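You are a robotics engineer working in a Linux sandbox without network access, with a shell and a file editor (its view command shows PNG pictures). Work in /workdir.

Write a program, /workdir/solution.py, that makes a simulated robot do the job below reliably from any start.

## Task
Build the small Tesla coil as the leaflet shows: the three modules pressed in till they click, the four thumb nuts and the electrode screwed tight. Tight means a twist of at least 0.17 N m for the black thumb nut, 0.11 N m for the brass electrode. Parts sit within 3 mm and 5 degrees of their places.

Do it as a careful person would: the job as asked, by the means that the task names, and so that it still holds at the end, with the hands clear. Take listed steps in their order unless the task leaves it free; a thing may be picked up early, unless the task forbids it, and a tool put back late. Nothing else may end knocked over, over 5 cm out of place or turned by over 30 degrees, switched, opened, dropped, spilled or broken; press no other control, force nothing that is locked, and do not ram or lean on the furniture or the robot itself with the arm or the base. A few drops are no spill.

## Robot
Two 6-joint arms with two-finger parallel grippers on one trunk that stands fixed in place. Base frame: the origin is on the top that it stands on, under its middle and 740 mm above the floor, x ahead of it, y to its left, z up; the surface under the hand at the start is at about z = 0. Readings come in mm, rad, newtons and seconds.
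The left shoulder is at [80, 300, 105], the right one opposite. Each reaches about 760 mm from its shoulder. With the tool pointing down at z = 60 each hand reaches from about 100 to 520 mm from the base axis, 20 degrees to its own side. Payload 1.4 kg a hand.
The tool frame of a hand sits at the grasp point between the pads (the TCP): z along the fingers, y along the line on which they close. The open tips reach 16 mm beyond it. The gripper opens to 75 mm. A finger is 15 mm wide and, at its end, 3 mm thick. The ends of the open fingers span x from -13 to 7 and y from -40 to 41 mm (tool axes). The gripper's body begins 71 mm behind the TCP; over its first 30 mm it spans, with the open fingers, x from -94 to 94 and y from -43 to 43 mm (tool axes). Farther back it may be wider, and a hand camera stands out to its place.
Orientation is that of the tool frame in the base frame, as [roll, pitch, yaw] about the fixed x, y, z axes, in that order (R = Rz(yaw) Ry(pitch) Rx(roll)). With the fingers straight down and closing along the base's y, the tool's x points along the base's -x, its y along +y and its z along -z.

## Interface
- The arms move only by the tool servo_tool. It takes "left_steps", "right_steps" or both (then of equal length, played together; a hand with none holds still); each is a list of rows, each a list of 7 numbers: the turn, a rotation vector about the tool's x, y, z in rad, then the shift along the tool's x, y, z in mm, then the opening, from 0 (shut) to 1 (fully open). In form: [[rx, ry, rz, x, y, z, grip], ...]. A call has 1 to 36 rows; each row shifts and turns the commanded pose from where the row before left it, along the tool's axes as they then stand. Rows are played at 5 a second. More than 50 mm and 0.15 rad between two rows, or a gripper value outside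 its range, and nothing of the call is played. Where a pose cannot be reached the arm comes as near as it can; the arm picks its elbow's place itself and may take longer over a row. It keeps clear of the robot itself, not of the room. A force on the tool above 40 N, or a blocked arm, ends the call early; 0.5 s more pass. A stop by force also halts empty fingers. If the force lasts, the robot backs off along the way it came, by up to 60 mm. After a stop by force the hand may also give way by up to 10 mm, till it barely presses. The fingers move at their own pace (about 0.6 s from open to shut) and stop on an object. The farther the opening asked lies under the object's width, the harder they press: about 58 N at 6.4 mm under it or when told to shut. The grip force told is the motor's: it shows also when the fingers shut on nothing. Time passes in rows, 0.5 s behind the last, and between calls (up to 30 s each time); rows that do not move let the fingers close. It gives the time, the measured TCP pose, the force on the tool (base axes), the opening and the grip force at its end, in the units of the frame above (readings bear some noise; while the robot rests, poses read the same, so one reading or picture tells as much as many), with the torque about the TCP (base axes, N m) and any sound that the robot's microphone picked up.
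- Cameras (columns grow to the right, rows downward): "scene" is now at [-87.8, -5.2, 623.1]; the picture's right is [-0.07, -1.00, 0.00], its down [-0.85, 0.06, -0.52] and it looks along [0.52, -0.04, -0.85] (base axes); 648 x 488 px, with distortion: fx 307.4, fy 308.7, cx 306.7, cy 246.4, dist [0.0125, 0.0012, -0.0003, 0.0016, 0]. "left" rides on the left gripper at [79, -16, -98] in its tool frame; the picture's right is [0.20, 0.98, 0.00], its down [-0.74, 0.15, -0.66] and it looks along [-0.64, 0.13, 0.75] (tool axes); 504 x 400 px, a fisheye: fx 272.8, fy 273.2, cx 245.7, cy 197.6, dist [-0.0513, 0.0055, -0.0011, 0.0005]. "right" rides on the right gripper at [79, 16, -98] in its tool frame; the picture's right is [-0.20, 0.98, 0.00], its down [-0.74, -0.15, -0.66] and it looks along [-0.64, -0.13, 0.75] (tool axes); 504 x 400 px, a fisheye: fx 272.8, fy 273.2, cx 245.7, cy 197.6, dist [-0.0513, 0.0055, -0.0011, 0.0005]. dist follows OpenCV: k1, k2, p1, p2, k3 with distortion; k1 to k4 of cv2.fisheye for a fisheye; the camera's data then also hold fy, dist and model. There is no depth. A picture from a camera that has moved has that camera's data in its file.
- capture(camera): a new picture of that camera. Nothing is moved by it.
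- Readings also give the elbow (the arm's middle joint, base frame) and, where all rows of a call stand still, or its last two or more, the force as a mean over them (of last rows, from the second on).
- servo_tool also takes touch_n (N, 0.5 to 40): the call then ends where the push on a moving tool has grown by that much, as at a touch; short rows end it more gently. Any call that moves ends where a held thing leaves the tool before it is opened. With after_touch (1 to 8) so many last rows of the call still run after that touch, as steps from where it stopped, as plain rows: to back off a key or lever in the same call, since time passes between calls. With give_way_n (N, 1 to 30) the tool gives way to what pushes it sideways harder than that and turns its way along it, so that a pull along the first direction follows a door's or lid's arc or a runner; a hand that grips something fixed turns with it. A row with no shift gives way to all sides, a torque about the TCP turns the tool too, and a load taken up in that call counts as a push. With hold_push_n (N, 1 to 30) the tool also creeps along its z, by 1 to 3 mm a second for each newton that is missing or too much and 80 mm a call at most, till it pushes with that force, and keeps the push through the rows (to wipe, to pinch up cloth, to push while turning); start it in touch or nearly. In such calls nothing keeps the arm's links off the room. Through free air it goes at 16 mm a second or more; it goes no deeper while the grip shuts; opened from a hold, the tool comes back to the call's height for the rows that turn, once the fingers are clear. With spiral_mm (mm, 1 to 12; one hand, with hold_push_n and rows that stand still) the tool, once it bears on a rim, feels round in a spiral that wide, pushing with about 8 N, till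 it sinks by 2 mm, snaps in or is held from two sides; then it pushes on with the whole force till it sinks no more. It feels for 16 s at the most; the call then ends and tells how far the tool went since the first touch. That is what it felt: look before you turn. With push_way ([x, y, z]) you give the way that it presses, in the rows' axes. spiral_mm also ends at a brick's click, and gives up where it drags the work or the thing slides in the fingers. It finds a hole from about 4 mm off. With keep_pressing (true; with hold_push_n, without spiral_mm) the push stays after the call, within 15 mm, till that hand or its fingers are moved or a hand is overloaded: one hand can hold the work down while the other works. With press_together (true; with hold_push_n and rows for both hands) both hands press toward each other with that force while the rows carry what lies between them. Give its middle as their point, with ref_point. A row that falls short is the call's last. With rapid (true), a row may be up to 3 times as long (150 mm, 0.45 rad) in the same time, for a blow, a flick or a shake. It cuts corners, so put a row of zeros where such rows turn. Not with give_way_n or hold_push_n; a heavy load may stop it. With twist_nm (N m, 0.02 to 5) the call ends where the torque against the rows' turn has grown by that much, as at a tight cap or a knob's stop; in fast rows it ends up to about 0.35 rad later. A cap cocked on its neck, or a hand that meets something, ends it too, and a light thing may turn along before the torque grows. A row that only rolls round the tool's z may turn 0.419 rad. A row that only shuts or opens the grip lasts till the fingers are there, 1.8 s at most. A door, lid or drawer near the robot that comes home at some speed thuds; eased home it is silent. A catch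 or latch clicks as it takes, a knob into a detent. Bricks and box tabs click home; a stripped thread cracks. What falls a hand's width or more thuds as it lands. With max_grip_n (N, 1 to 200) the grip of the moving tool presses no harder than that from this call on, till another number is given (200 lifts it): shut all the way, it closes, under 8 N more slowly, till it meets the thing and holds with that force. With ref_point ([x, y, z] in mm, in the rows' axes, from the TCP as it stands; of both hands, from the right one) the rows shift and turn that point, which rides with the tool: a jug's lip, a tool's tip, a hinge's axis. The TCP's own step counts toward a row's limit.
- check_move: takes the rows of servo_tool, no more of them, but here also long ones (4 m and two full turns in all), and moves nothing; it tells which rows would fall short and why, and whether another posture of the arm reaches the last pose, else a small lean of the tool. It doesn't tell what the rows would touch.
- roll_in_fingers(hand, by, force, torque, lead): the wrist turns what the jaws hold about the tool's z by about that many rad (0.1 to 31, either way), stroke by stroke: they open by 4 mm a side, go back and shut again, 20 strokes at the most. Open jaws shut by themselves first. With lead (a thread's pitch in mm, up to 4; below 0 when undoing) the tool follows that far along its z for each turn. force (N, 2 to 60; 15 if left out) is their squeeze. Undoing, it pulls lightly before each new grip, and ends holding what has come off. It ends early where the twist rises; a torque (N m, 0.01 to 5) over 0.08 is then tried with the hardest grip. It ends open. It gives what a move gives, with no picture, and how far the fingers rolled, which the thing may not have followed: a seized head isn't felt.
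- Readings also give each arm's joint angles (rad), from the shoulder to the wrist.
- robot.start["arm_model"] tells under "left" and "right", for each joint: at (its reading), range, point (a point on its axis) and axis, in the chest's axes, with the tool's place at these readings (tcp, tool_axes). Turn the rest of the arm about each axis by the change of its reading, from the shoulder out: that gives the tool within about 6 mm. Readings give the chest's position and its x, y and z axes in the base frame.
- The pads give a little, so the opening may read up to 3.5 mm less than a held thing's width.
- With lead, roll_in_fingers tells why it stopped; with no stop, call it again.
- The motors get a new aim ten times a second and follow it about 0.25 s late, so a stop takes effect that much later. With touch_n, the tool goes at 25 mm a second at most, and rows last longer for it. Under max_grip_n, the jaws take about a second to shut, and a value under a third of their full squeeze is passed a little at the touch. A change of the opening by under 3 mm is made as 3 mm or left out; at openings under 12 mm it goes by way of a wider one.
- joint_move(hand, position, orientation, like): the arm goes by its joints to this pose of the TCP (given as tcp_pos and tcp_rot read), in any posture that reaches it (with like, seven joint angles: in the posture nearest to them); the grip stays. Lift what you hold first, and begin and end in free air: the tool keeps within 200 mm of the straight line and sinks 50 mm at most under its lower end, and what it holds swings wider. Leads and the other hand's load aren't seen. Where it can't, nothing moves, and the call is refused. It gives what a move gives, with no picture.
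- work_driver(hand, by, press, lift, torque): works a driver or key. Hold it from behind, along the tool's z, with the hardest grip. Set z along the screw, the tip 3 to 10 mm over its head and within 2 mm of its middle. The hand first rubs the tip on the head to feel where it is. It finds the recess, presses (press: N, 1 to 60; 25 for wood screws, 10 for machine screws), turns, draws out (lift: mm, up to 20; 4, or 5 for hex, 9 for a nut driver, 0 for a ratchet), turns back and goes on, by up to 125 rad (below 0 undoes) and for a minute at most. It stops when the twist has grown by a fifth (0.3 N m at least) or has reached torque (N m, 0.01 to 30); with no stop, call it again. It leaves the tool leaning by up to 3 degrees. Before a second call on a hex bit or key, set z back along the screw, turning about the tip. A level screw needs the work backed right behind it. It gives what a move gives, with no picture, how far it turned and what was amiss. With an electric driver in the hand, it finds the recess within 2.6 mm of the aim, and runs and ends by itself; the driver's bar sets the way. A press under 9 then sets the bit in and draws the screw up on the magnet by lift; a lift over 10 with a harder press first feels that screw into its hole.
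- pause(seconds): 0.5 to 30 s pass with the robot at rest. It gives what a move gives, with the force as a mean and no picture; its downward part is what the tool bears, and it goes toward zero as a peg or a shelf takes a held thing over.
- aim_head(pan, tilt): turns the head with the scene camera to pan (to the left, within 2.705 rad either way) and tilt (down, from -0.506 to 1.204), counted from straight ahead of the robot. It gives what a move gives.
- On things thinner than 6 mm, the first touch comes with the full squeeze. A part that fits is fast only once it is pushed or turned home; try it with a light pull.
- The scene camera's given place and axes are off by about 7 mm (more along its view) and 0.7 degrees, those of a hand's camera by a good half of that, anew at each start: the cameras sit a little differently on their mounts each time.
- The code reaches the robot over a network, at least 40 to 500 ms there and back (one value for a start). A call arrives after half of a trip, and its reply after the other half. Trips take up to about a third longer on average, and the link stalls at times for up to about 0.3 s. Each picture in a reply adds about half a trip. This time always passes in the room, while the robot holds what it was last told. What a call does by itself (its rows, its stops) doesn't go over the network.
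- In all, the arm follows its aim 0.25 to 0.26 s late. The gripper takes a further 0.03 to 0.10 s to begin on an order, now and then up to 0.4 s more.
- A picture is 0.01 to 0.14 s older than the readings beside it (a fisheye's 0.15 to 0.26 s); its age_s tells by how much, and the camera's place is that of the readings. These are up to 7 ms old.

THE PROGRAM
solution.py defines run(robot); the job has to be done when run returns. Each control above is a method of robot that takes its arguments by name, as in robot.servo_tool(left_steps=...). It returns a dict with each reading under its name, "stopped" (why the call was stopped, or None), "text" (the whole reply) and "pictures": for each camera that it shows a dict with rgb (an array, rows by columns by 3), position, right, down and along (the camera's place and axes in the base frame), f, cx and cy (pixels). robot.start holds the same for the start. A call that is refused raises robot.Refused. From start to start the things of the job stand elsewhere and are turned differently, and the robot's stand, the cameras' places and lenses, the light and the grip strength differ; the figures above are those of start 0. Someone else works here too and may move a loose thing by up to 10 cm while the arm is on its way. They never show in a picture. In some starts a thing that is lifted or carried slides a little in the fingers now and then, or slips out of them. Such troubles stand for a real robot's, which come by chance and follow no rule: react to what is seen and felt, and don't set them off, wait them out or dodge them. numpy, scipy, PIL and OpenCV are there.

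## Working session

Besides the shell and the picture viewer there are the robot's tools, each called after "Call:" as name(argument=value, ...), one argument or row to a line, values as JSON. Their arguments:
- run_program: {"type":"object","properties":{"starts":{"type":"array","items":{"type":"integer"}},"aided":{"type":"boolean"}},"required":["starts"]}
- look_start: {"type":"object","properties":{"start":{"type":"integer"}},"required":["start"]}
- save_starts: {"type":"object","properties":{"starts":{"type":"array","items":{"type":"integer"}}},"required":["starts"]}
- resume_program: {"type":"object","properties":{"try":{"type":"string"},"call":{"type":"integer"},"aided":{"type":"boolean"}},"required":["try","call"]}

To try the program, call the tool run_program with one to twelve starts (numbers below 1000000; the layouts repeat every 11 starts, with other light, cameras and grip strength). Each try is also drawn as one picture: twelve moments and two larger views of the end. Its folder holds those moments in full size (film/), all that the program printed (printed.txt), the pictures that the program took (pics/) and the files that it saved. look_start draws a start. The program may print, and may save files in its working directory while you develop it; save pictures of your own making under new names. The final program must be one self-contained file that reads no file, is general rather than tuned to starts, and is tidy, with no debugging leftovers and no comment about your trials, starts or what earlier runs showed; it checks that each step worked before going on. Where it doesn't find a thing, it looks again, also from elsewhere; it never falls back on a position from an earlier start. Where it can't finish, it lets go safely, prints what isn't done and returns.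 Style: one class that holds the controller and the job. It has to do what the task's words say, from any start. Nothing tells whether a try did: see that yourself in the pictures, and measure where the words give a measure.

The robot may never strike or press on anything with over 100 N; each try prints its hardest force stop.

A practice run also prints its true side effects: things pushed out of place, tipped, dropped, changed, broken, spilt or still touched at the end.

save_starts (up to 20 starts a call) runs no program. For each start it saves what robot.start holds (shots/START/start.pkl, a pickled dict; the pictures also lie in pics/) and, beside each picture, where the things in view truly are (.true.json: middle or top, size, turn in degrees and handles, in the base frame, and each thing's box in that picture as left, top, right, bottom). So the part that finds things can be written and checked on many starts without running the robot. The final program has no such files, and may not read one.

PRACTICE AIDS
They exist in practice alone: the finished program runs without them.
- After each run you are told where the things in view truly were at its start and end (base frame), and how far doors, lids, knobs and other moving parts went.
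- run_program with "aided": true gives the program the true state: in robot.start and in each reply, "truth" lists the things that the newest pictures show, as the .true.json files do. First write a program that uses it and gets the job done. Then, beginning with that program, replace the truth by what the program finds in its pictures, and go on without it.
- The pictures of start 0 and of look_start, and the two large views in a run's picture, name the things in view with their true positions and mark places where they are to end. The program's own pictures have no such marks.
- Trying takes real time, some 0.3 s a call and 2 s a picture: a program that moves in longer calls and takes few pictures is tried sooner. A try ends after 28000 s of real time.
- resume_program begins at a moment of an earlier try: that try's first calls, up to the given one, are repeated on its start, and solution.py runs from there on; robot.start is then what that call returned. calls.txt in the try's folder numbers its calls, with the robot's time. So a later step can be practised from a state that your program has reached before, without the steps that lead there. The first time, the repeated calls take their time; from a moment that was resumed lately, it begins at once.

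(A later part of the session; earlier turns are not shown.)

```bash
cd /workdir; cut -c1-330 runs/027_start1/log.txt | head -42; grep -E "TRUE|twist" runs/027_start1/log.txt | tail -14 | cut -c1-220
```

```text
#250 t483 servo r 10  d [37.6 -125.5 138.7][11.2 -45.7 -27.8] miss [-1.1 -0.4 -0.1] F [-0 -0 2] M [0.05 0.03 0.01] w 31.6 g 0.1 
#251 t489 servo l 25  d [-68.8 -186.7 -266.8][34.8 70.7 -43.0] miss [1.3 0.1 1.5] F [0 0 1] M [-0.02 0.00 -0.04] w 75.0 g 0.0 
#252 t489 LOOK left lef m0.69 n127 s0.6 [0.2 -0.8 -1.2][0.0 0.1 0.0] | rac m0.75 n91 s1.7 [4.4 20.5 -10.7][2.3 1.0 3.6] | dec m0.62 n76 s2.2 [-3.2 1.2 3.5][-0.2 0.7 -0.7] | bas m0.59 n67 s1.5 [-1.8 0.0 2.0] | nut1 m0.82 n127 s0.2 [0.2 0.0 -0.3]
#252 t489 TRUE est [0.0 -0.2 4.2] [([253.0, -181.0, 232.0], -144.0, 0), ([252.0, -180.0, 206.0], -21.0, 0), ([253.0, -181.0, 145.0], -96.0, 0)]
#253 t493 servo l 12  d [83.6 199.8 -6.1][0.8 3.8 54.4] miss [-0.2 0.8 -1.6] F [2 -0 0] M [0.01 0.02 0.05] w 75.0 g 0.1 
#254 t493 LOOK left lef m0.78 n134 s0.5 [0.0 0.0 -0.0][-0.0 0.1 -0.0] | rac m0.70 n84 s3.2 [2.2 -6.6 3.4][-0.2 0.5 -0.0] | nut2 m0.82 n115 s2.1 [3.1 -2.0 -0.6][0.4 0.1 0.3]
#254 t493 TRUE est [0.0 -0.2 4.2] [([253.0, -181.0, 232.0], -144.0, 0), ([252.0, -180.0, 206.0], -21.0, 0), ([253.0, -181.0, 145.0], -96.0, 0)]
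#254 t493 STROKES electrode right lean 30 [45 -37]
#255 t498 servo l 15  d [-18.5 -2.1 260.4][1.5 -76.8 1.1] miss [-2.2 1.6 -2.5] F [0 -1 -1] M [0.00 0.06 0.07] w 75.0 g 0.1 
#256 t502 servo r 16  d [-57.4 113.7 -143.9][-11.8 45.8 27.2] miss [3.4 0.7 0.7] F [-2 0 -3] M [-0.03 -0.06 -0.05] w 31.6 g 0.0 
#257 t512 servo l 28  d [-12.1 -419.8 -288.9][-7.5 -6.0 -92.1] miss [4.6 0.2 3.1] F [-0 0 3] M [0.05 0.04 -0.05] w 60.1 g 0.0 
#258 t512 LOOK left lef m0.88 n126 s0.9 [0.0 0.1 0.1][0.1 -0.0 -0.0] | sec m0.72 n107 s1.6 [2.5 -4.3 3.0][-0.3 0.0 0.4] | dec m0.65 n173 s2.7 [-0.0 -3.3 2.8][-0.1 0.0 -0.2] | bas m0.30 n74 s0.6 [0.1 -0.2 0.1] | ins2!NO m0.03 n47 s0.0 [0.0 0.0 -0.0] | tor m0.36 n40 s0.1 [-0.0 0.0 0.0]
#258 t512 TRUE est [0.0 -0.2 4.3] [([252.0, -180.0, 206.0], -21.0, 0), ([253.0, -181.0, 145.0], -96.0, 0)]
#259 t514 servo l 2 {'touch_n': 15} d [-2.4 -22.4 -0.1][-0.1 0.3 0.7] miss [-0.0 0.0 -0.6] F [-3 3 1] M [-0.01 0.00 -0.06] w 60.1 g 0.1 
#260 t514 LOOK left lef m0.90 n131 s0.6 [0.0 0.0 0.1][0.0 -0.0 -0.0] | sec m0.75 n111 s1.0 [0.2 0.4 0.3][-0.0 -0.1 0.0] | dec m0.64 n202 s2.0 [-0.1 -0.1 0.7][0.0 0.0 -0.2] | bas m0.30 n71 s0.3 [-0.0 0.1 -0.1] | ins4!NO m0.21 n28 s0.5 [0.0 0.0 -0.2] | ins2!NO m0.06 n42 s0.0 [0.0 0.0 -0.0] | pri m0.41 n80 s0.8 [0.0 0.1 0.2]
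#260 t514 TRUE est [0.0 -0.2 4.3] [([252.0, -180.0, 206.0], -21.0, 0), ([253.0, -181.0, 145.0], -96.0, 0)]
#261 t517 servo l 3 {'touch_n': 15} d [-0.6 -40.2 -0.3][-0.5 -0.3 -0.2] miss [-0.3 -0.7 1.7] F [-2 4 1] M [-0.03 0.02 -0.05] w 60.1 g 0.0 
#262 t517 LOOK left lef m0.80 n113 s0.7 [0.0 0.1 0.1][0.0 -0.0 -0.0] | sec m0.63 n120 s1.4 [0.5 0.4 0.3][-0.0 0.0 -0.0] | dec m0.57 n239 s4.0 [-0.2 1.5 -0.4][0.4 0.1 -0.4] | bas!NO m0.12 n21 s0.1 [0.0 -0.0 0.0] | ins4!NO m0.01 n22 s0.0 [-0.0 0.0 -0.0] | ins2!NO m0.00 n22 s0.0 [-0.0 -0.0 0.0]
#262 t517 TRUE est [0.0 -0.2 4.4] [([253.0, -181.0, 232.0], -144.0, 0), ([252.0, -180.0, 206.0], -21.0, 0), ([253.0, -181.0, 145.0], -96.0, 0)]
#263 t518 servo l 1 {'touch_n': 15} d [1.5 1.1 -0.6][0.1 0.4 -0.1] miss [0.9 -1.1 1.4] F [-0 1 1] M [-0.03 -0.06 0.01] w 60.1 g 0.0 
#264 t519 servo l 1 {'touch_n': 15} d [-0.8 1.7 -3.1][0.6 0.4 -0.2] miss [0.1 0.6 -1.7] F [-0 2 -0] M [-0.04 -0.04 0.03] w 60.1 g 0.0 
#265 t521 servo l 1 {'max_grip_n': 30} d [-0.6 -0.3 -0.2][0.0 0.1 -0.1] miss [-0.6 -0.3 -0.2] F [0 -1 2] M [0.03 0.06 -0.05] w 36.6 g 30.8 
#265 t521 STROKES electrode right lean 30 [45 -37]
#266 t523 servo r 1  d [-3.4 -0.1 -1.3][-0.2 0.3 0.4] miss [0.3 -0.1 -0.3] F [1 -0 1] M [0.03 -0.03 0.05] w 31.6 g 0.0 
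#267 t523 LOOK right rig m0.91 n141 s0.6 [-0.1 0.0 -0.0][-0.0 0.0 -0.0] | ele m0.50 n114 s0.4 [-0.2 0.5 -0.1][-0.0 0.0 0.0] | tor m0.37 n70 s0.2 [-0.1 -0.1 0.1][0.0 -0.1 -0.0] | dec m0.67 n39 s0.4 [-0.1 0.2 -0.1] | sec m0.30 n15 s0.0 [-0.0 0.0 0.0] | pri m0.45 n46 s0.4 [-0.2 -0.0 -0.0]
#267 t523 TRUE est [0.0 -0.2 4.4] [([252.0, -180.0, 232.0], -144.0, 0), ([252.0, -181.0, 206.0], -24.0, 0), ([252.0, -180.0, 145.0], -96.0, 0)]
#268 t526 servo r 4 {'touch_n': 15} d [18.2 11.2 -41.8][-0.1 0.7 -0.4] miss [-2.7 -1.2 0.2] F [0 1 2] M [-0.05 0.01 -0.02] w 31.6 g 0.1 
#269 t527 servo r 1 {'touch_n': 15} d [2.7 1.5 -0.9][0.2 -0.1 0.2] miss [-0.1 0.3 -0.7] F [0 1 0] M [-0.04 0.01 -0.02] w 31.6 g 0.0 
#270 t527 LOOK right rig m0.90 n128 s0.6 [-0.0 0.0 -0.0][-0.0 0.0 -0.0] | ele m0.47 n110 s1.7 [0.2 -0.8 -0.1][0.2 0.0 0.0] | tor m0.41 n71 s0.6 [-0.1 -0.2 0.0][0.0 -0.0 -0.0] | dec m0.66 n55 s1.0 [-0.4 -0.2 -0.1] | sec m0.28 n27 s0.1 [0.0 0.0 0.0] | pri m0.53 n60 s0.6 [-0.2 0.1 0.0]
#270 t527 TRUE est [0.0 -0.1 4.4] [([252.0, -180.0, 232.0], -144.0, 0), ([252.0, -181.0, 206.0], -24.0, 0), ([252.0, -180.0, 145.0], -96.0, 0)]
#271 t529 servo r 1 {'max_grip_n': 35} d [0.2 -0.8 -0.8][0.1 -0.1 0.1] miss [0.2 -0.8 -0.8] F [-1 -1 0] M [0.04 0.00 0.03] w 17.1 g 30.8 
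#272 t530 servo r 3 {'rapid': True, 'twist_nm': 0.183} d [-3.2 3.3 -1.5][-0.3 2.8 -37.6] miss [0.2 0.3 -0.2] F [-0 -3 -1] M [0.16 -0.10 0.09] w 17.1 g 31.0 
#273 t532 servo r 1  d [0.0 -0.2 0.1][0.1 -0.0 0.1] miss [0.0 -0.2 0.1] F [0 0 -1] M [-0.02 0.04 0.01] w 31.9 g 0.0 
#274 t533 servo r 4 {'rapid': True} d [8.2 -5.2 4.1][0.3 -6.4 81.3] miss [1.1 0.9 0.6] F [-2 1 -4] M [-0.04 -0.06 -0.06] w 31.9 g 0.0 
#275 t533 LOOK right rig m0.87 n72 s0.3 [0.0 -0.0 0.0][-0.0 0.0 -0.0] | ele m0.31 n70 s1.9 [-1.3 0.5 -0.0][0.0 -0.1 -0.0] | tor m0.38 n64 s0.6 [0.2 0.2 0.0][-0.1 0.0 0.0] | dec m0.79 n67 s1.8 [1.0 0.0 -0.2] | sec!NO m0.17 n22 s0.0 [-0.0 -0.0 0.0] | pri m0.50 n56 s0.7 [0.1 -0.2 -0.0]
#275 t533 TRUE est [-0.3 -0.0 4.4] [([252.0, -180.0, 232.0], 178.0, 0), ([252.0, -181.0, 206.0], -25.0, 0), ([252.0, -180.0, 145.0], -97.0, 0)]
#276 t535 servo r 1  d [-2.5 -0.4 -0.9][-0.1 0.0 0.3] miss [-0.4 -0.5 -0.1] F [2 0 2] M [-0.04 -0.03 -0.03] w 31.9 g 0.1 
#277 t536 servo r 1 {'max_grip_n': 35} d [-0.3 0.2 0.2][-0.3 0.1 0.1] miss [-0.3 0.2 0.2] F [-0 -0 -1] M [0.04 0.01 0.00] w 16.7 g 29.2 
#278 t538 servo r 5 {'rapid': True, 'twist_nm': 0.183} d [-5.9 5.5 -3.2][0.2 6.0 -81.9] miss [-0.7 -0.3 0.4] F [-0 -3 -0] M [0.15 0.12 0.08] w 16.7 g 30.2 
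#279 t539 servo r 1  d [0.0 0.4 -0.3][-0.1 0.1 0.1] miss [0.0 0.4 -0.3] F [0 -2 -2] M [0.02 0.01 0.04] w 31.6 g 0.0 
#280 t541 servo r 4 {'rapid': True} d [7.6 -5.8 3.6][-0.3 -6.3 81.4] miss [0.7 0.3 0.2] F [-2 -1 -2] M [0.06 -0.03 0.00] w 31.6 g 0.1 
#281 t541 LOOK right rig m0.86 n75 s0.4 [0.0 -0.0 0.0][-0.0 0.0 -0.0] | ele m0.33 n68 s1.2 [-0.6 0.4 0.2][0.0 0.0 -0.0] | tor m0.37 n65 s0.7 [0.1 0.3 -0.1][-0.0 0.1 0.0] | dec m0.77 n73 s0.6 [-0.1 -0.2 0.1] | sec!NO m0.16 n23 s0.1 [-0.0 -0.0 0.0] | pri m0.54 n63 s0.5 [0.0 -0.2 0.0]
#6362 t6928 TRUE est [-3.0 0.6 1.2] [([245.0, -181.0, 230.0], 126.0, 3), ([245.0, -181.0, 207.0], -56.0, 3), ([249.0, -180.0, 146.0], -107.0, 3)]
#6365 t6932 servo r 24 {'rapid': True, 'twist_nm': 0.22} d [-1.8 0.3 -0.2][-0.3 -0.3 -0.6] miss [1.3 -2.2 1.4] F [-0 1 0] M [0.01 0.01 0.01] w 16.4 g 51.7 {'stopped': 'stopped in row 3 (right hand): the torque grew by th
#6367 t6933 TRUE est [-3.1 0.7 1.0] [([244.0, -181.0, 230.0], 126.0, 3), ([245.0, -182.0, 207.0], -56.0, 3), ([249.0, -180.0, 146.0], -107.0, 3)]
#6370 t6937 servo r 24 {'rapid': True, 'twist_nm': 0.22} d [-1.0 1.3 0.0][-0.4 -0.1 -0.2] miss [2.2 -1.8 2.7] F [-1 1 -0] M [0.00 0.00 -0.01] w 16.4 g 52.2 {'stopped': 'stopped in row 3 (right hand): the torque grew by t
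#6372 t6938 TRUE est [-3.1 0.7 1.0] [([245.0, -181.0, 230.0], 126.0, 3), ([245.0, -182.0, 207.0], -56.0, 3), ([249.0, -180.0, 146.0], -107.0, 3)]
#6375 t6942 servo r 24 {'rapid': True, 'twist_nm': 0.22} d [-0.7 1.1 0.0][-0.2 -0.1 -0.2] miss [2.2 -1.7 2.4] F [-2 1 1] M [0.00 -0.05 0.01] w 16.4 g 52.0 {'stopped': 'stopped in row 3 (right hand): the torque grew by th
#6377 t6943 TRUE est [-3.1 0.6 1.0] [([245.0, -181.0, 230.0], 126.0, 3), ([245.0, -182.0, 207.0], -56.0, 3), ([249.0, -180.0, 146.0], -107.0, 3)]
#6380 t6947 servo r 24 {'rapid': True, 'twist_nm': 0.22} d [-0.3 0.3 0.0][-0.1 -0.1 -0.4] miss [2.9 -2.2 2.3] F [-1 0 0] M [-0.02 -0.06 -0.07] w 16.4 g 52.3 {'stopped': 'stopped in row 3 (right hand): the torque grew by 
#6382 t6948 TRUE est [-3.0 0.4 1.1] [([245.0, -182.0, 230.0], 126.0, 3), ([246.0, -182.0, 207.0], -56.0, 3), ([249.0, -180.0, 146.0], -106.0, 3)]
#6384 t6951 servo r 24 {'rapid': True, 'twist_nm': 0.22} d [-0.2 0.1 0.1][0.0 -0.1 -0.3] miss [2.8 -1.9 2.4] F [-0 1 0] M [-0.02 -0.02 0.05] w 16.4 g 52.1 {'stopped': 'stopped in row 3 (right hand): the torque grew by th
#6386 t6952 TRUE est [-3.0 0.4 1.1] [([245.0, -182.0, 230.0], 126.0, 3), ([246.0, -182.0, 207.0], -56.0, 3), ([249.0, -180.0, 146.0], -106.0, 3)]
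#6388 t6956 servo r 24 {'rapid': True, 'twist_nm': 0.22} d [-0.1 0.0 0.0][-0.1 -0.2 -0.4] miss [2.8 -1.8 2.5] F [-1 0 -0] M [0.01 -0.02 0.06] w 16.4 g 52.0 {'stopped': 'stopped in row 3 (right hand): the torque grew by t
#6390 t6957 TRUE est [-3.0 0.3 1.0] [([245.0, -182.0, 230.0], 126.0, 3), ([245.0, -182.0, 207.0], -56.0, 3), ([249.0, -180.0, 146.0], -106.0, 3)]
#6392 t6960 servo r 24 {'rapid': True, 'twist_nm': 0.22} d [0.8 -0.1 0.0][-0.1 0.3 -0.3] miss [3.6 -2.0 2.6] F [-3 0 0] M [-0.04 -0.06 -0.04] w 16.4 g 52.4 {'stopped': 'stopped in row 3 (right hand): the torque grew by t
```

```bash
cd /workdir; ls dev dev/src; wc -l dev/src/*.py; cat solution.py; cat dev/dev.py
```

```text
dev:
__pycache__
ba.py
build.py
cal0.py
cams3.pkl
cams3b.pkl
coil.py
dev.py
ex.py
fing.py
geo.py
kin.py
kinfit.py
layouts.py
lg.sh
mont.py
multi.py
probe.pkl
relook.py
show.py
src
tarm.py
tdet.py
tfit.py
tj.py
tmatch.py
tplan.py
tscrew.py
tself.py
ttor.py
vis.py
why.py

dev/src:
a_vis.py
b_parts.py
c_filter.py
d_motion.py
e_job.py
f_screw.py
  507 dev/src/a_vis.py
  217 dev/src/b_parts.py
  286 dev/src/c_filter.py
  143 dev/src/d_motion.py
  278 dev/src/e_job.py
  161 dev/src/f_screw.py
 1592 total
import sys; sys.path.insert(0,'/workdir/dev')
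from dev import *
def run(robot):
    b=begin(robot,('024_start1',249));h='right'
    seat=SEATS[16];b.filled[16]='electrode'
    look=Dev.look;c=[0]
    def lk(*a):
        r=look(*a);c[0]+=1
        b.log('TRUE est',f(b.offset('electrode',seat)),[(x[0],x[1],x[2]['tilt']) for k in('electrode','toroid','secondary') for x in truth(b,k)])
        return r
    Dev.look=lk
    b.look_out("left",-0.9,0);b.look_out("left",0,0);b.screw(16);b.look(h)
"""Development wrapper: logging, overlays, checkpoints."""
import sys,os,pickle,time,copy,traceback
sys.path.insert(0,'/workdir/dev')
import coil
from coil import *
from tdet import overlay,NM
np.set_printoptions(precision=1,suppress=True,linewidth=200)
def f(v,d=1): return '['+' '.join(f'{x:.{d}f}' for x in v)+']'
def g6(s): return f(s[:3])+f(np.degrees(s[3:]))
class Spy:
    def __init__(s,robot,n=0): s.r=robot;s.n=n;s.start=robot.start;s.Refused=robot.Refused;s.pic=None;s.truth=None
    def __getattr__(s,k):
        fn=getattr(s.r,k)
        def call(**a):
            s.n+=1;r=fn(**a)
            if k=='capture': s.pic=r['pictures'][a['camera']];s.truth=r.get('truth')
            return r
        return call
class Dev(CoilBuilder):
    verbose=True;nlook=0
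    def log(s,*a):
        with open('log.txt','a') as o: print(f'#{s.robot.n} t{s.readings["time_s"]:.0f}',*a,file=o)
    def say(s,*a): s.log(*a);print(*a)
    def command(s,control,**a):
        hs=[h for h in HANDS if h+'_steps' in a or a.get('hand')==h];before={h:s.reading(h) for h in hs}
        r=super().command(control,**a)
        for h in hs:
            want=before[h]
            for row in a.get(h+'_steps',[]): want=want@frame(row[3:6],row[:3])
            opts={k:v for k,v in a.items() if 'steps' not in k and k not in('push_way','hand')}
            extra={k[-22:]:(v[:110] if isinstance(v,str) else v) for k,v in r.items() if not k.startswith('stopped in') and not k.startswith(('left_','right_')) and 'joints allow' not in k and k not in('text','pictures','truth','time_s','chest position','chest axes','head pan, tilt') and v is not None}
            s.log(control[:5],h[0],len(a.get(h+'_steps',[])),opts or '','d',g6(gap(s.reading(h),before[h])),'miss',f(gap(s.reading(h),want)[:3]),'F',f(r[h+'_force'],0),'M',f(r[h+'_moment'],2),'w',r[h+'_width'],'g',r[h+'_grasp_force'],extra or '')
        return r
    def capture(s,camera):
        v=super().capture(camera);s.cur=(v,camera);s.sights=[];s.before=s.state()
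        return v
    def state(s):
        d={k:v for k,v in s.__dict__.items() if k not in('robot','cur','before','view','sights','last_fit')}
        d['readings']={k:v for k,v in d['readings'].items() if k not in('pictures','text','truth')}
        d['arms']={h:SimpleNamespace(**{k:v for k,v in a.__dict__.items() if k not in('slope','key','pose')}) for h,a in d['arms'].items()}
        return pickle.dumps(d)
    def sight(s,view,camera,name,*a,**k):
        r=super().sight(view,camera,name,*a,**k);t=s.last_fit
        if r is not None: s.sights.append(f"{name[:3]}{name[-1] if name[-1].isdigit() else ''}{'' if r else '!NO'} m{t.match:.2f} n{t.count:.0f} s{t.strain:.1f} {f(t.step[:3])}{f(np.degrees(t.step[3:])) if len(s.sights)<3 else ''}")
        return r
    def keep(s,names=()):
        v,cam=s.cur;os.makedirs('looks',exist_ok=True)
        pickle.dump(dict(state=s.before,pic=s.robot.pic,cam=cam,names=names,after=s.state(),truth=s.robot.truth),open(f'looks/{s.robot.n:04d}.pkl','wb'))
        s.log('LOOK',cam,' | '.join(s.sights))
    def look(s,camera,*names,**k):
        r=super().look(camera,*names,**k);s.keep(names);return r
    def search_missing(s,view,camera):
        r=super().search_missing(view,camera);s.keep();s.log('missing',s.missing());return r
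    def plan(s,*a,**k):
        t=time.time();p=super().plan(*a,**k)
        s.log('PLAN',a[0],p and (p.hand,f'{p.cost:.1f}','lean',round(np.degrees(np.arccos(-p.grip.tool[2,2]))),'w',p.grip.width,f(np.degrees(s.angles(p.hand,p.take@p.grip.tool)),0),f(np.degrees(s.angles(p.hand,p.put@p.grip.tool)),0)),f'{time.time()-t:.1f}s');return p
    def report(s,text): s.say(text)
    def lower(s,hand,seat):
        n=s.arms[hand].held;o=f(s.offset(n,seat));r=super().lower(hand,seat);s.log('LOWER',n,o,'->',f(s.offset(n,seat)),'tilt',f(np.degrees(turn_of(inverse(s.seat_pose(seat))@spun_like(n,s.pose(n),s.seat_pose(seat))))),r);return r
    def plan_strokes(s,*a):
        p=super().plan_strokes(*a);s.log('STROKES',a[0],p.hand,'lean',round(np.degrees(np.arccos(-p.grip.tool[2,2]))),f(np.degrees(p.spins[[0,-1]]),0));return p
    def persist(s,action,step):
        r=super().persist(action,step);n=s.filled.get(step);tr=''
        if n and s.robot.truth: tr=sorted(truth(s,kind_of(n)),key=lambda t:np.linalg.norm(t[0][:2]-s.pose(n)[:2,3]))[:1]
        s.checkpoint(f"{action.__name__} {step} {n} {r} {f(s.offset(n,SEATS[step])) if n else ''} {tr}");return r
    def checkpoint(s,tag):
        open(f'ck_{s.robot.n}.pkl','wb').write(s.state());s.log('=====',tag)
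def restore(data,robot=None):
    b=Dev.__new__(Dev);b.__dict__.update(pickle.loads(data));b.robot=robot;b.sights=[]
    b.__dict__.setdefault('filled',{});b.__dict__.setdefault('barred',[])
    for h,side in zip(HANDS,(1,-1)): b.arms[h].bulk=wrist_and_camera(side);b.arms[h].fingers=fingers(round(b.readings[h+'_width'],1))
    return b
def begin(robot,resume=None):
    if resume is None: return Dev(Spy(robot))
    ck=f'/workdir/runs/{resume[0]}/ck_{resume[1]}.pkl'
    b=restore(open(ck,'rb').read() if os.path.exists(ck) else pickle.load(open(f'/workdir/runs/{resume[0]}/looks/{resume[1]:04d}.pkl','rb'))['after'],Spy(robot,resume[1]))
    b.readings.update({k:v for k,v in robot.start.items() if k.startswith(('left_','right_','time'))});return b

def truth(b,kind):
    return [(t['centre'],t.get('yaw'),{k:v for k,v in t.items() if k not in('name','centre','yaw','size','box')}) for t in b.robot.truth or [] if NM.get(t['name'])==kind]
def tail(n=30,w=260):
    print(''.join(l[:w].rstrip()+'\n' for l in open('log.txt').readlines()[-n:]))
```

```bash
cd /workdir; cat dev/src/f_screw.py
```

```text
    # ------------------------------------------------------------ screwing

    def plan_steadying(self, hand, name):
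        """The tool's pose in the secondary's frame from which a hand holds it under the toroid."""
        obstacles, best = self.obstacles(hand, [name]) + [(TABLE_TOP, np.eye(4), 0)], (np.inf, None)
        for yaw, height, lean in product(np.arange(0, 6.28, np.pi / 18), (42, 48), np.radians((84, 89))):
            tool = flat(0, 0, height) @ tool_turn(yaw, lean) @ flat(0, 0, -10)
            ends = [self.angles(hand, self.pose(name) @ tool @ flat(0, 0, -back)) for back in (0, STAND_OFF / 2, STAND_OFF)]
            room = min(joint_room(self.arms[hand], angles) for angles in ends)
            cost = 0.1 / room + 0.3 * abs(ends[0][4])
            if room > 0.04 and cost < best[0]:
                least, own = np.min([self.clearance(hand, angles, obstacles, 60) for angles in ends], axis=0)
                cost += 10 / least + max(20 - own, 0) / 5 if least > 1 else np.inf
                best = min(best, (cost, tool), key=lambda option: option[0])
        if best[1] is None:
            raise Setback(f"the {hand} hand cannot hold the {name}")
        return best[1]

    def steady(self, hand, name):
        """Holds the secondary from the side, for it would turn with the electrode."""
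        tool = self.plan_steadying(hand, name)
        self.arms[hand].opening = 60.0
        self.travel(hand, self.pose(name) @ tool @ flat(0, 0, -STAND_OFF))
        for back, tolerance in ((STAND_OFF - 15, 2.5), (0, 1.8), (0, 1.2)):
            self.confirm(hand, name)
            self.settle(hand, self.pose(name) @ tool @ flat(0, 0, -back), tolerance, touch_n=15)
        self.set_opening(hand, 0, max_grip_n=30)
        if abs(self.readings[hand + "_width"] - KINDS[name].widths[0]) > 4:
            raise Setback(f"the fingers missed the {name}")
        self.loosen(name, (0.5, 0.5, 0.3, 0.02, 0.02, 0))

    def back_away(self, hand):
        self.set_opening(hand, 60)
        self.glide(hand, self.pose(hand) @ flat(0, 0, -STAND_OFF))

    def plan_strokes(self, name, seat, hands):
        """The hand, the grip and the longest run of spins through which it can turn a thing on its seat."""
        pose, spins, options = self.seat_pose(seat), np.arange(2 * np.pi, -2 * np.pi, -np.pi / 24), []

        def longest(free):
            runs = [[k for k, _ in run] for good, run in groupby(enumerate(free), lambda entry: entry[1]) if good]
            return max(runs, key=len, default=[])

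        for hand, grip in product(hands, grips(seat.kind)):
            ends = [[self.angles(hand, pose @ flat(0, 0, height, spin) @ grip.tool) for height in (0, 10)] for spin in spins[:48]] * 2
            run = longest([min(joint_room(self.arms[hand], angles) for angles in pair) > 0.06 for pair in ends])
            options.append((len(run) / (1 + grip.cost), hand, grip, run, ends))
        best = SimpleNamespace(worth=0)
        for most, hand, grip, run, ends in sorted(options, key=lambda option: -option[0]):
            if most > best.worth:
                obstacles = [(body, at, extra * 0.5) for body, at, extra in self.obstacles(hand, [name])]
                rooms = [self.clearance(hand, ends[k][0], obstacles, grip.width + 12) for k in run]
                run = [run[k] for k in longest([least > 0 and own > 15 for least, own in rooms])]
                if len(run) / (1 + grip.cost) > best.worth:
                    best = SimpleNamespace(worth=len(run) / (1 + grip.cost), hand=hand, grip=grip, spins=spins[run])
        if best.worth < 2:
            raise Setback(f"no hand can turn the {name}")
        best.back = flat(0, 0, KINDS[seat.kind].tips - self.body(name).high[2] - 18)
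        best.entry = max(best.spins, key=lambda spin: min(0.3, joint_room(
            self.arms[best.hand], self.angles(best.hand, self.over_thread(name, seat, best.grip, spin) @ best.back))))
        return best

    def over_thread(self, name, seat, grip, spin):
        """The tool's pose that grips a thing on its thread, spun about that."""
        return self.seat_pose(seat) @ flat(0, 0, max(self.offset(name, seat)[2], 0), spin) @ grip.tool

    def turn_tight(self, name, seat, plan):
        """Turns a thing down its thread, stroke by stroke, till it holds against the seat's twist."""
        hand, grip, (first, last), thing = plan.hand, plan.grip, plan.spins[[0, -1]], self.things[name]

        def spin_now():
            spin = yaw_of(inverse(self.seat_pose(seat)) @ self.pose(hand) @ inverse(grip.tool))
            return (first + last) / 2 + wrap(spin - (first + last) / 2)

        def sweep(spin, stride, **options):
            spins = np.linspace(spin_now(), spin, int(abs(spin - spin_now()) / stride) + 2)[1:]
            poses = [self.over_thread(name, seat, grip, spin) for spin in spins]
            return self.follow(hand, [self.reading_for(hand, pose) for pose in poses], 140.0, rapid=True, **options)

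        turned, snug = 0.0, self.offset(name, seat)[2] < 1
        while turned < 2 * np.pi * (seat.thread + 3) / PITCH:
            if spin_now() - last < (min(0.7, first - last - 0.2) if snug else 0.3 * (first - last)):
                sweep(first, 0.4)
            self.loosen(name, (0.1, 0.1, 0.3, 0, 0, 0))
            self.look(hand, name)
            self.settle(hand, self.over_thread(name, seat, grip, spin_now()), 1.8)
            self.set_opening(hand, 0, max_grip_n=200 if snug else 35)
            if abs(self.readings[hand + "_width"] - grip.width + 1.5) > 4:
                raise Setback(f"the fingers missed the {name}")
            start = spin_now()
            if snug:
                reply = sweep(max(start - 0.7, last), 0.03, twist_nm=seat.twist)
            else:
                reply = sweep(last, 0.3, twist_nm=0.15 + 0.15 * seat.twist)
            turned += start - spin_now()
            thing.local[2, 3] = max(thing.local[2, 3] - (start - spin_now()) * PITCH / (2 * np.pi), seat.local[2, 3])
            self.set_opening(hand, grip.width + 14)
            stiff = "torque" in (reply["stopped"] or "")
            if snug and stiff and reply[hand + "_moment"][2] > 0.75 * seat.twist and self.offset(name, seat)[2] < 2:
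                if joint_room(self.arms[hand], self.angles(hand, self.pose(hand) @ plan.back)) < 0.03:
                    sweep(plan.entry, 0.4)
                return self.glide(hand, self.pose(hand) @ plan.back)
            snug = stiff
        raise Setback(f"the {name} does not get tight")

    def screw(self, step):
        """Screws the thing on the seat of a step tight."""
        seat, name = SEATS[step], self.filled[step]
        plan = self.plan_strokes(name, seat, HANDS)
        hand, other, loose_parent = plan.hand, HANDS[plan.hand == "left"], seat.parent == "secondary"
        self.park(other)
        self.arms[hand].opening = plan.grip.width + 14
        if loose_parent:
            self.travel(hand, self.over_thread(name, seat, plan.grip, plan.entry) @ plan.back)
            self.steady(other, seat.parent)
            plan = self.plan_strokes(name, seat, [hand])
        self.travel(hand, self.over_thread(name, seat, plan.grip, plan.entry) @ plan.back)
        self.confirm(hand, name)
        self.settle(hand, self.over_thread(name, seat, plan.grip, plan.entry), 1.8, touch_n=15)
        self.turn_tight(name, seat, plan)
        if loose_parent:
            self.back_away(other)

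    # ------------------------------------------------------------ the job

    def recover(self):
        """Frees the hands after a setback and looks for what is lost."""
        for hand, arm in self.arms.items():
            if arm.held:
                raise RuntimeError("holding")
            if self.pose(hand)[2, 3] < 300:
                if arm.opening == 0:
                    self.set_opening(hand, self.readings[hand + "_width"] + 14)
                self.glide(hand, raised(self.pose(hand), 25))
        if self.missing():
            self.survey()

    def persist(self, action, step):
        """Does one step of the job, with some fresh attempts after setbacks. Tells whether it is done."""
        for attempt in range(5):
            try:
                if attempt:
                    self.recover()
                action(step)
                return True
            except Setback as setback:
                self.report(f"Setback: {setback}.")
        return False

    def report(self, text):
        print(text)

    def build(self):
        self.raise_hands()
        self.survey()
        for step, seat in enumerate(SEATS):
            if not self.persist(self.fill, step) or seat.twist and not self.persist(self.screw, step):
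                break
        for hand in HANDS:
            self.park(hand)
```

```bash
cd /workdir; cat dev/src/e_job.py
```

```text
    # ------------------------------------------------------------ finding the kit

    def raise_hands(self):
        """Lifts both hands from where they start to where they hide little."""
        rows = {}
        for hand in HANDS:
            start = self.reading(hand)
            up = flat(*start[:3, 3] + (0, 0, 70)) @ tool_turn(0, 0.35)
            way = [raised(start, 15), up, self.rest_pose(hand, (280, 300, 300, 0, 0.8)), self.rest_pose(hand)]
            rows[hand + "_steps"] = self.rows(hand, way, 35.0)
        longest = max(map(len, rows.values()))
        self.command("servo_tool", **{key: steps + [[0.0] * 6 + [1.0]] * (longest - len(steps)) for key, steps in rows.items()})

    def missing(self):
        return [name for name in NAMES if self.things[name].lost]

    def search_missing(self, view, camera):
        """Seeks in a picture all that has no known place."""
        if "leaflet" in self.missing():
            self.search_leaflet(view)
        for kinds in (("base", "deck", "rack"), ("toroid", "secondary", "primary"), (*SOCKETS, "insulator", "electrode", "collar", "nut")):
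            names = [name for name in self.missing() if kind_of(name) in kinds]
            if names:
                self.search(view, camera, names)

    def survey(self):
        """Finds all things with the head's camera, moving the hands out of its way where some stay hidden."""
        for hand in HANDS:
            self.park(hand)
        for place in RESTS + RESTS[:1]:
            for hand in HANDS:
                if span(gap(self.rest_pose(hand, place), self.pose(hand))) > 60:
                    self.follow(hand, [self.rest_pose(hand, place)], 35.0)
            self.search_missing(self.capture("scene"), "scene")
            if not self.missing():
                break

    def look_out(self, hand, swing, roll):
        """Looks over the table with a hand's camera, from as low as is safe. Tells whether the hand got there."""
        arm, side = self.arms[hand], 1 if hand == "left" else -1
        for (height, lean), out in product(((150, 0), (195, 0.2), (240, 0.4)), (240, 200, 280)):
            pose = flat(*arm.foot[:2], height, side * swing) @ flat(out, 0) @ tool_turn(0, lean) @ flat(0, 0, 0, -side * roll)
            angles = self.angles(hand, pose)
            if joint_room(arm, angles) > 0.04 and self.clearance(hand, angles, self.obstacles(hand), arm.opening)[0] > 35:
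                self.park(HANDS[hand == "left"])
                self.travel(hand, pose)
                self.look(hand)
                return True
        return False

    def calibrate(self):
        """Lets each hand look at the kit, which tells how far off its readings are."""
        for hand in HANDS:
            list(islice((outlook for outlook in OUTLOOKS if self.look_out(hand, *outlook)), 2))

    def confirm(self, hand, name, *others):
        """Looks at a thing; one that is not where it was is given up as lost, with all that it stood on."""
        if self.look(hand, name, *others)[name] is False:
            self.things[self.bottom(name)].lost = True
            raise Setback(f"the {name} is not where it was")

    def doubt(self, name, distance):
        """Allows for a thing having been pushed over the table."""
        name = self.bottom(name)
        turn = distance / (30 + self.body(name).reach) if KINDS[kind_of(name)].turn else 0
        self.loosen(name, (distance, distance, 0, 0, 0, turn))

    # ------------------------------------------------------------ choosing hands and grips

    def holds(self, hand, grip, poses, rise):
        """Those of a thing's poses at which a hand's joints allow this grip, as (cost, pose), cheapest first."""
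        arm, found = self.arms[hand], []
        for pose in poses:
            tool = pose @ grip.tool
            if tool[2, 2] < -0.4 and joint_room(arm, arm_angles(arm, tool)) > -0.1:
                low, high = (self.angles(hand, raised(tool, height)) for height in (0, rise))
                room = min(joint_room(arm, low), joint_room(arm, high))
                if room > 0.03 and all(other != hand or np.abs(low - angles).max() > 0.15 for other, angles in self.barred):
                    found.append((0.03 / room + 0.15 * abs(low[5]) + 0.5 * abs(low[4]), pose))
        return sorted(found, key=lambda hold: hold[0])

    def best_hold(self, hand, name, grip, holds, rise):
        """The cheapest of the holds that leaves room for the hand on its way down."""
        obstacles, best = self.obstacles(hand, [name]), (np.inf, None)
        for cost, pose in holds:
            if cost >= best[0]:
                break
            rooms = np.full(2, np.inf)
            for height in (0, rise / 2, rise):
                if rooms[0] > 1:
                    angles = self.angles(hand, raised(pose @ grip.tool, height))
                    rooms = np.minimum(rooms, self.clearance(hand, angles, obstacles, grip.width + 16))
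            cost += 3 / rooms[0] + max(20 - rooms[1], 0) / 5 if rooms[0] > 1 else np.inf
            if cost < best[0]:
                best = (cost, pose)
        return best

    def plan(self, name, source, goal, entry):
        """The best hand and grip to take a thing from one pose to another, or None."""
        spec = KINDS[kind_of(name)]
        rises = (spec.body.high[2] - spec.tips + HOVER, entry + HOVER)
        options, best = [], None
        for hand, grip in product(HANDS, grips(kind_of(name))):
            takes = self.holds(hand, grip, alike(name, source), rises[0])
            puts = self.holds(hand, grip, alike(name, goal), rises[1]) if takes else []
            if puts:
                options.append((grip.cost + takes[0][0] + puts[0][0], hand, grip, takes, puts))
        for least, hand, grip, takes, puts in sorted(options, key=lambda option: option[0]):
            if best and least >= best.cost:
                break
            put = self.best_hold(hand, name, grip, puts, rises[1])
            take = self.best_hold(hand, name, grip, takes, rises[0]) if put[0] < np.inf else put
            if grip.cost + take[0] + put[0] < (best.cost if best else np.inf):
                best = SimpleNamespace(cost=grip.cost + take[0] + put[0], name=name, hand=hand, grip=grip, take=take[1],
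                                       put=put[1], rise=rises[0])
        return best

    def free_places(self, name, yaw):
        """Places on the table where there is room to set a thing down, as (room, pose)."""
        others = [(self.body(other), self.pose(other)) for other in self.parts() if other != name]
        others += [self.arm_bodies(hand)[0] for hand in HANDS]
        poses = [flat(x, y, 0, yaw) for x, y in product(range(140, 440, 30), range(-360, 361, 30))]
        rooms = [min(distance_between(self.body(name), pose, *other, 60) for other in others) for pose in poses]
        return [(room, pose) for room, pose in zip(rooms, poses) if room > 20]

    def stopover(self, name, seat):
        """A place on the table from which a thing can be taken to its seat, and the plan to get it there."""
        goal, source = self.seat_pose(seat), self.pose(name)

        def awkward(place):
            room, pose = place
            reaches = [[np.linalg.norm(at[:2, 3] - self.arms[hand].foot[:2]) for at in (source, goal, pose)] for hand in HANDS]
            strain = sum(max(abs(min(reaches, key=lambda reach: reach[end])[2] - 270), 80) for end in (0, 1))
            return strain + 2000 / room + np.linalg.norm(pose[:3, 3] - source[:3, 3]) / 10

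        best = (np.inf, None, None)
        for tried, (_, pose) in enumerate(sorted(self.free_places(name, yaw_of(goal)), key=awkward)[:30]):
            first = self.plan(name, source, pose, 0)
            second = first and self.plan(name, pose, goal, seat.entry)
            if second and first.cost + second.cost < best[0]:
                best = (first.cost + second.cost, Seat(seat.kind, None, pose, 0), first)
            if best[0] < 3 + tried / 2:
                break
        return best[1:]

    # ------------------------------------------------------------ taking and placing

    def take(self, plan):
        """Goes to a thing, looking on the way down, grips it and lifts it."""
        name, hand, grip, arm = plan.name, plan.hand, plan.grip, self.arms[plan.hand]

        def aim(height):
            return raised(spun_like(name, self.pose(name), plan.take) @ grip.tool, height)

        self.park(HANDS[hand == "left"])
        arm.opening = grip.opening
        self.travel(hand, aim(plan.rise))
        for height, tolerance, doubt in ((plan.rise - HOVER + 8, 2.5, 3.0), (0, 1.8, 1.0), (0, 1.2, 0.5)):
            self.doubt(name, doubt)
            self.confirm(hand, name)
            self.settle(hand, aim(height), tolerance, touch_n=15)
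        thing = self.things[name]
        thing.local = thing.local @ inverse(self.pose(name)) @ spun_like(name, self.pose(name), plan.take)
        self.set_opening(hand, 0, max_grip_n=200)
        if abs(self.readings[hand + "_width"] - grip.width + 1.5) > 4:
            self.things[self.bottom(name)].lost = True
            raise Setback(f"the fingers missed the {name}")
        arm.held = name
        self.hand_over(name, hand)
        self.centre_in_fingers(name, grip)
        self.glide(hand, raised(self.pose(hand), plan.rise))

    def centre_in_fingers(self, name, grip):
        """The pads have pushed a thing to their middle and turned it parallel to them."""
        thing = self.things[name]
        step = gap(inverse(grip.tool), thing.local)
        thing.local = nudge(thing.local, step * (0, 0, 0, 1, 0, 1), np.zeros(3))
        thing.local[1, 3] = inverse(grip.tool)[1, 3]
        self.loosen(name, (0.4, 0.6, 0.4, 0.005, 0.01, 0.005))

    def seat_pose(self, seat):
        return self.pose(seat.parent) @ seat.local

    def offset(self, name, seat):
        """Where a thing's foot is from its seat, in the seat's axes."""
        return (inverse(self.seat_pose(seat)) @ self.pose(name))[:3, 3]

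    def over_seat(self, name, seat, model, height):
        """The tool's pose that holds a thing so far over the mouth of its seat."""
        pose = spun_like(name, self.seat_pose(seat), model)
        return pose @ flat(0, 0, seat.entry + height) @ inverse(self.things[name].local)

    def line_up(self, hand, seat, model):
        """Brings the held thing by sight from over its seat to just short of it."""
        name = self.arms[hand].held
        for height, tolerance, doubt in ((8, 2.0, 1.0), (3, 1.0, 0.3), (3, 0.9, 0.2)):
            self.loosen(name, doubt * np.array((1, 0.3, 1, 0.003, 0.02, 0.003)))
            if seat.parent:
                self.doubt(seat.parent, doubt)
                self.confirm(hand, seat.parent, name)
            else:
                self.look(hand, name)
            self.settle(hand, self.over_seat(name, seat, model, height), tolerance)

    def press(self, hand, force, rows=3, **options):
        """Pushes straight down with a force."""
        way = [float(v) for v in -self.pose(hand)[2, :3]]
        still = [[0.0] * 6 + [self.arms[hand].opening / FULL_OPENING]] * rows
        return self.command("servo_tool", **{hand + "_steps": still}, hold_push_n=force, push_way=way, **options)

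    def ease(self, hand):
        """Takes the strain out of an arm that bears on something: a stop at a touch sets its aim to where it is."""
        self.glide(hand, raised(self.pose(hand), -3), 1.0, touch_n=0.5)

    def lower(self, hand, seat):
        """Lowers the held thing onto its seat, feeling round where it lands on the rim. Tells whether it got there."""
        name, clicks = self.arms[hand].held, seat.kind in SOCKETS

        def height():
            return self.offset(name, seat)[2] - seat.thread

        for _ in range(3):
            before = height()
            self.press(hand, 3, min(int(before / 3) + 4, 36))
            if height() > before - 3 or height() < 3.5:
                break
        heard = ""
        if seat.parent and height() > 4:
            reply = self.press(hand, 28 if clicks else 10, spiral_mm=3)
            heard = reply.get("heard") or ""
            if not reply["stopped"]:
                self.ease(hand)
        if clicks and "snap" not in heard and height() < 4.5:
            heard = self.press(hand, 30, 10).get("heard") or ""
            self.press(hand, 1, 5)
        return "snap" in heard if clicks else height() < 4

    def let_go(self, hand, seat, grip, rise):
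        """Leaves the held thing on its seat and lifts the hand."""
        name, self.arms[hand].held = self.arms[hand].held, None
        if seat.parent:
            local = spun_like(name, seat.local, inverse(self.pose(seat.parent)) @ self.pose(name)) @ flat(0, 0, seat.thread)
            self.add(name, seat.kind, seat.parent, local, (0.3, 0.3, 1.5, 0.004, 0.004, 0.004))
        else:
            pose = self.pose(name)
            self.add(name, seat.kind, None, flat(*pose[:2, 3], 0, yaw_of(pose)), (2, 2, 0.1, 0.001, 0.001, 0.03))
        self.set_opening(hand, grip.width + 14)
        self.glide(hand, raised(self.pose(hand), rise))
        self.look(hand, name)

    def carry_out(self, plan, seat):
        """Takes a thing to a seat or a place on the table."""
        hand = plan.hand
        self.take(plan)
        self.travel(hand, self.over_seat(plan.name, seat, plan.put, HOVER))
        for _ in range(4):
            self.line_up(hand, seat, plan.put)
            if self.lower(hand, seat):
                return self.let_go(hand, seat, plan.grip, plan.rise)
            self.glide(hand, self.over_seat(plan.name, seat, plan.put, 15))
        raise Setback(f"the {plan.name} does not go in")

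    def fill(self, step):
        """Puts a thing on the seat of a step, by way of the table where no one hand can do it."""
        seat = SEATS[step]
        while step not in self.filled:
            loose = [name for name in self.parts(seat.kind) if name not in self.filled.values()]
            if not loose or seat.parent not in self.parts():
                raise Setback(f"the {seat.parent if loose else seat.kind} is not to be seen")
            loose.sort(key=lambda name: np.linalg.norm(self.offset(name, seat)))
            plan = next(filter(None, (self.plan(name, self.pose(name), self.seat_pose(seat), seat.entry) for name in loose)), None)
            place, plan = (seat, plan) if plan else self.stopover(loose[0], seat)
            if not plan:
                raise Setback(f"no hand can take the {loose[0]} to its place")
            self.carry_out(plan, place)
            if place is seat:
                self.filled[step] = plan.name
```

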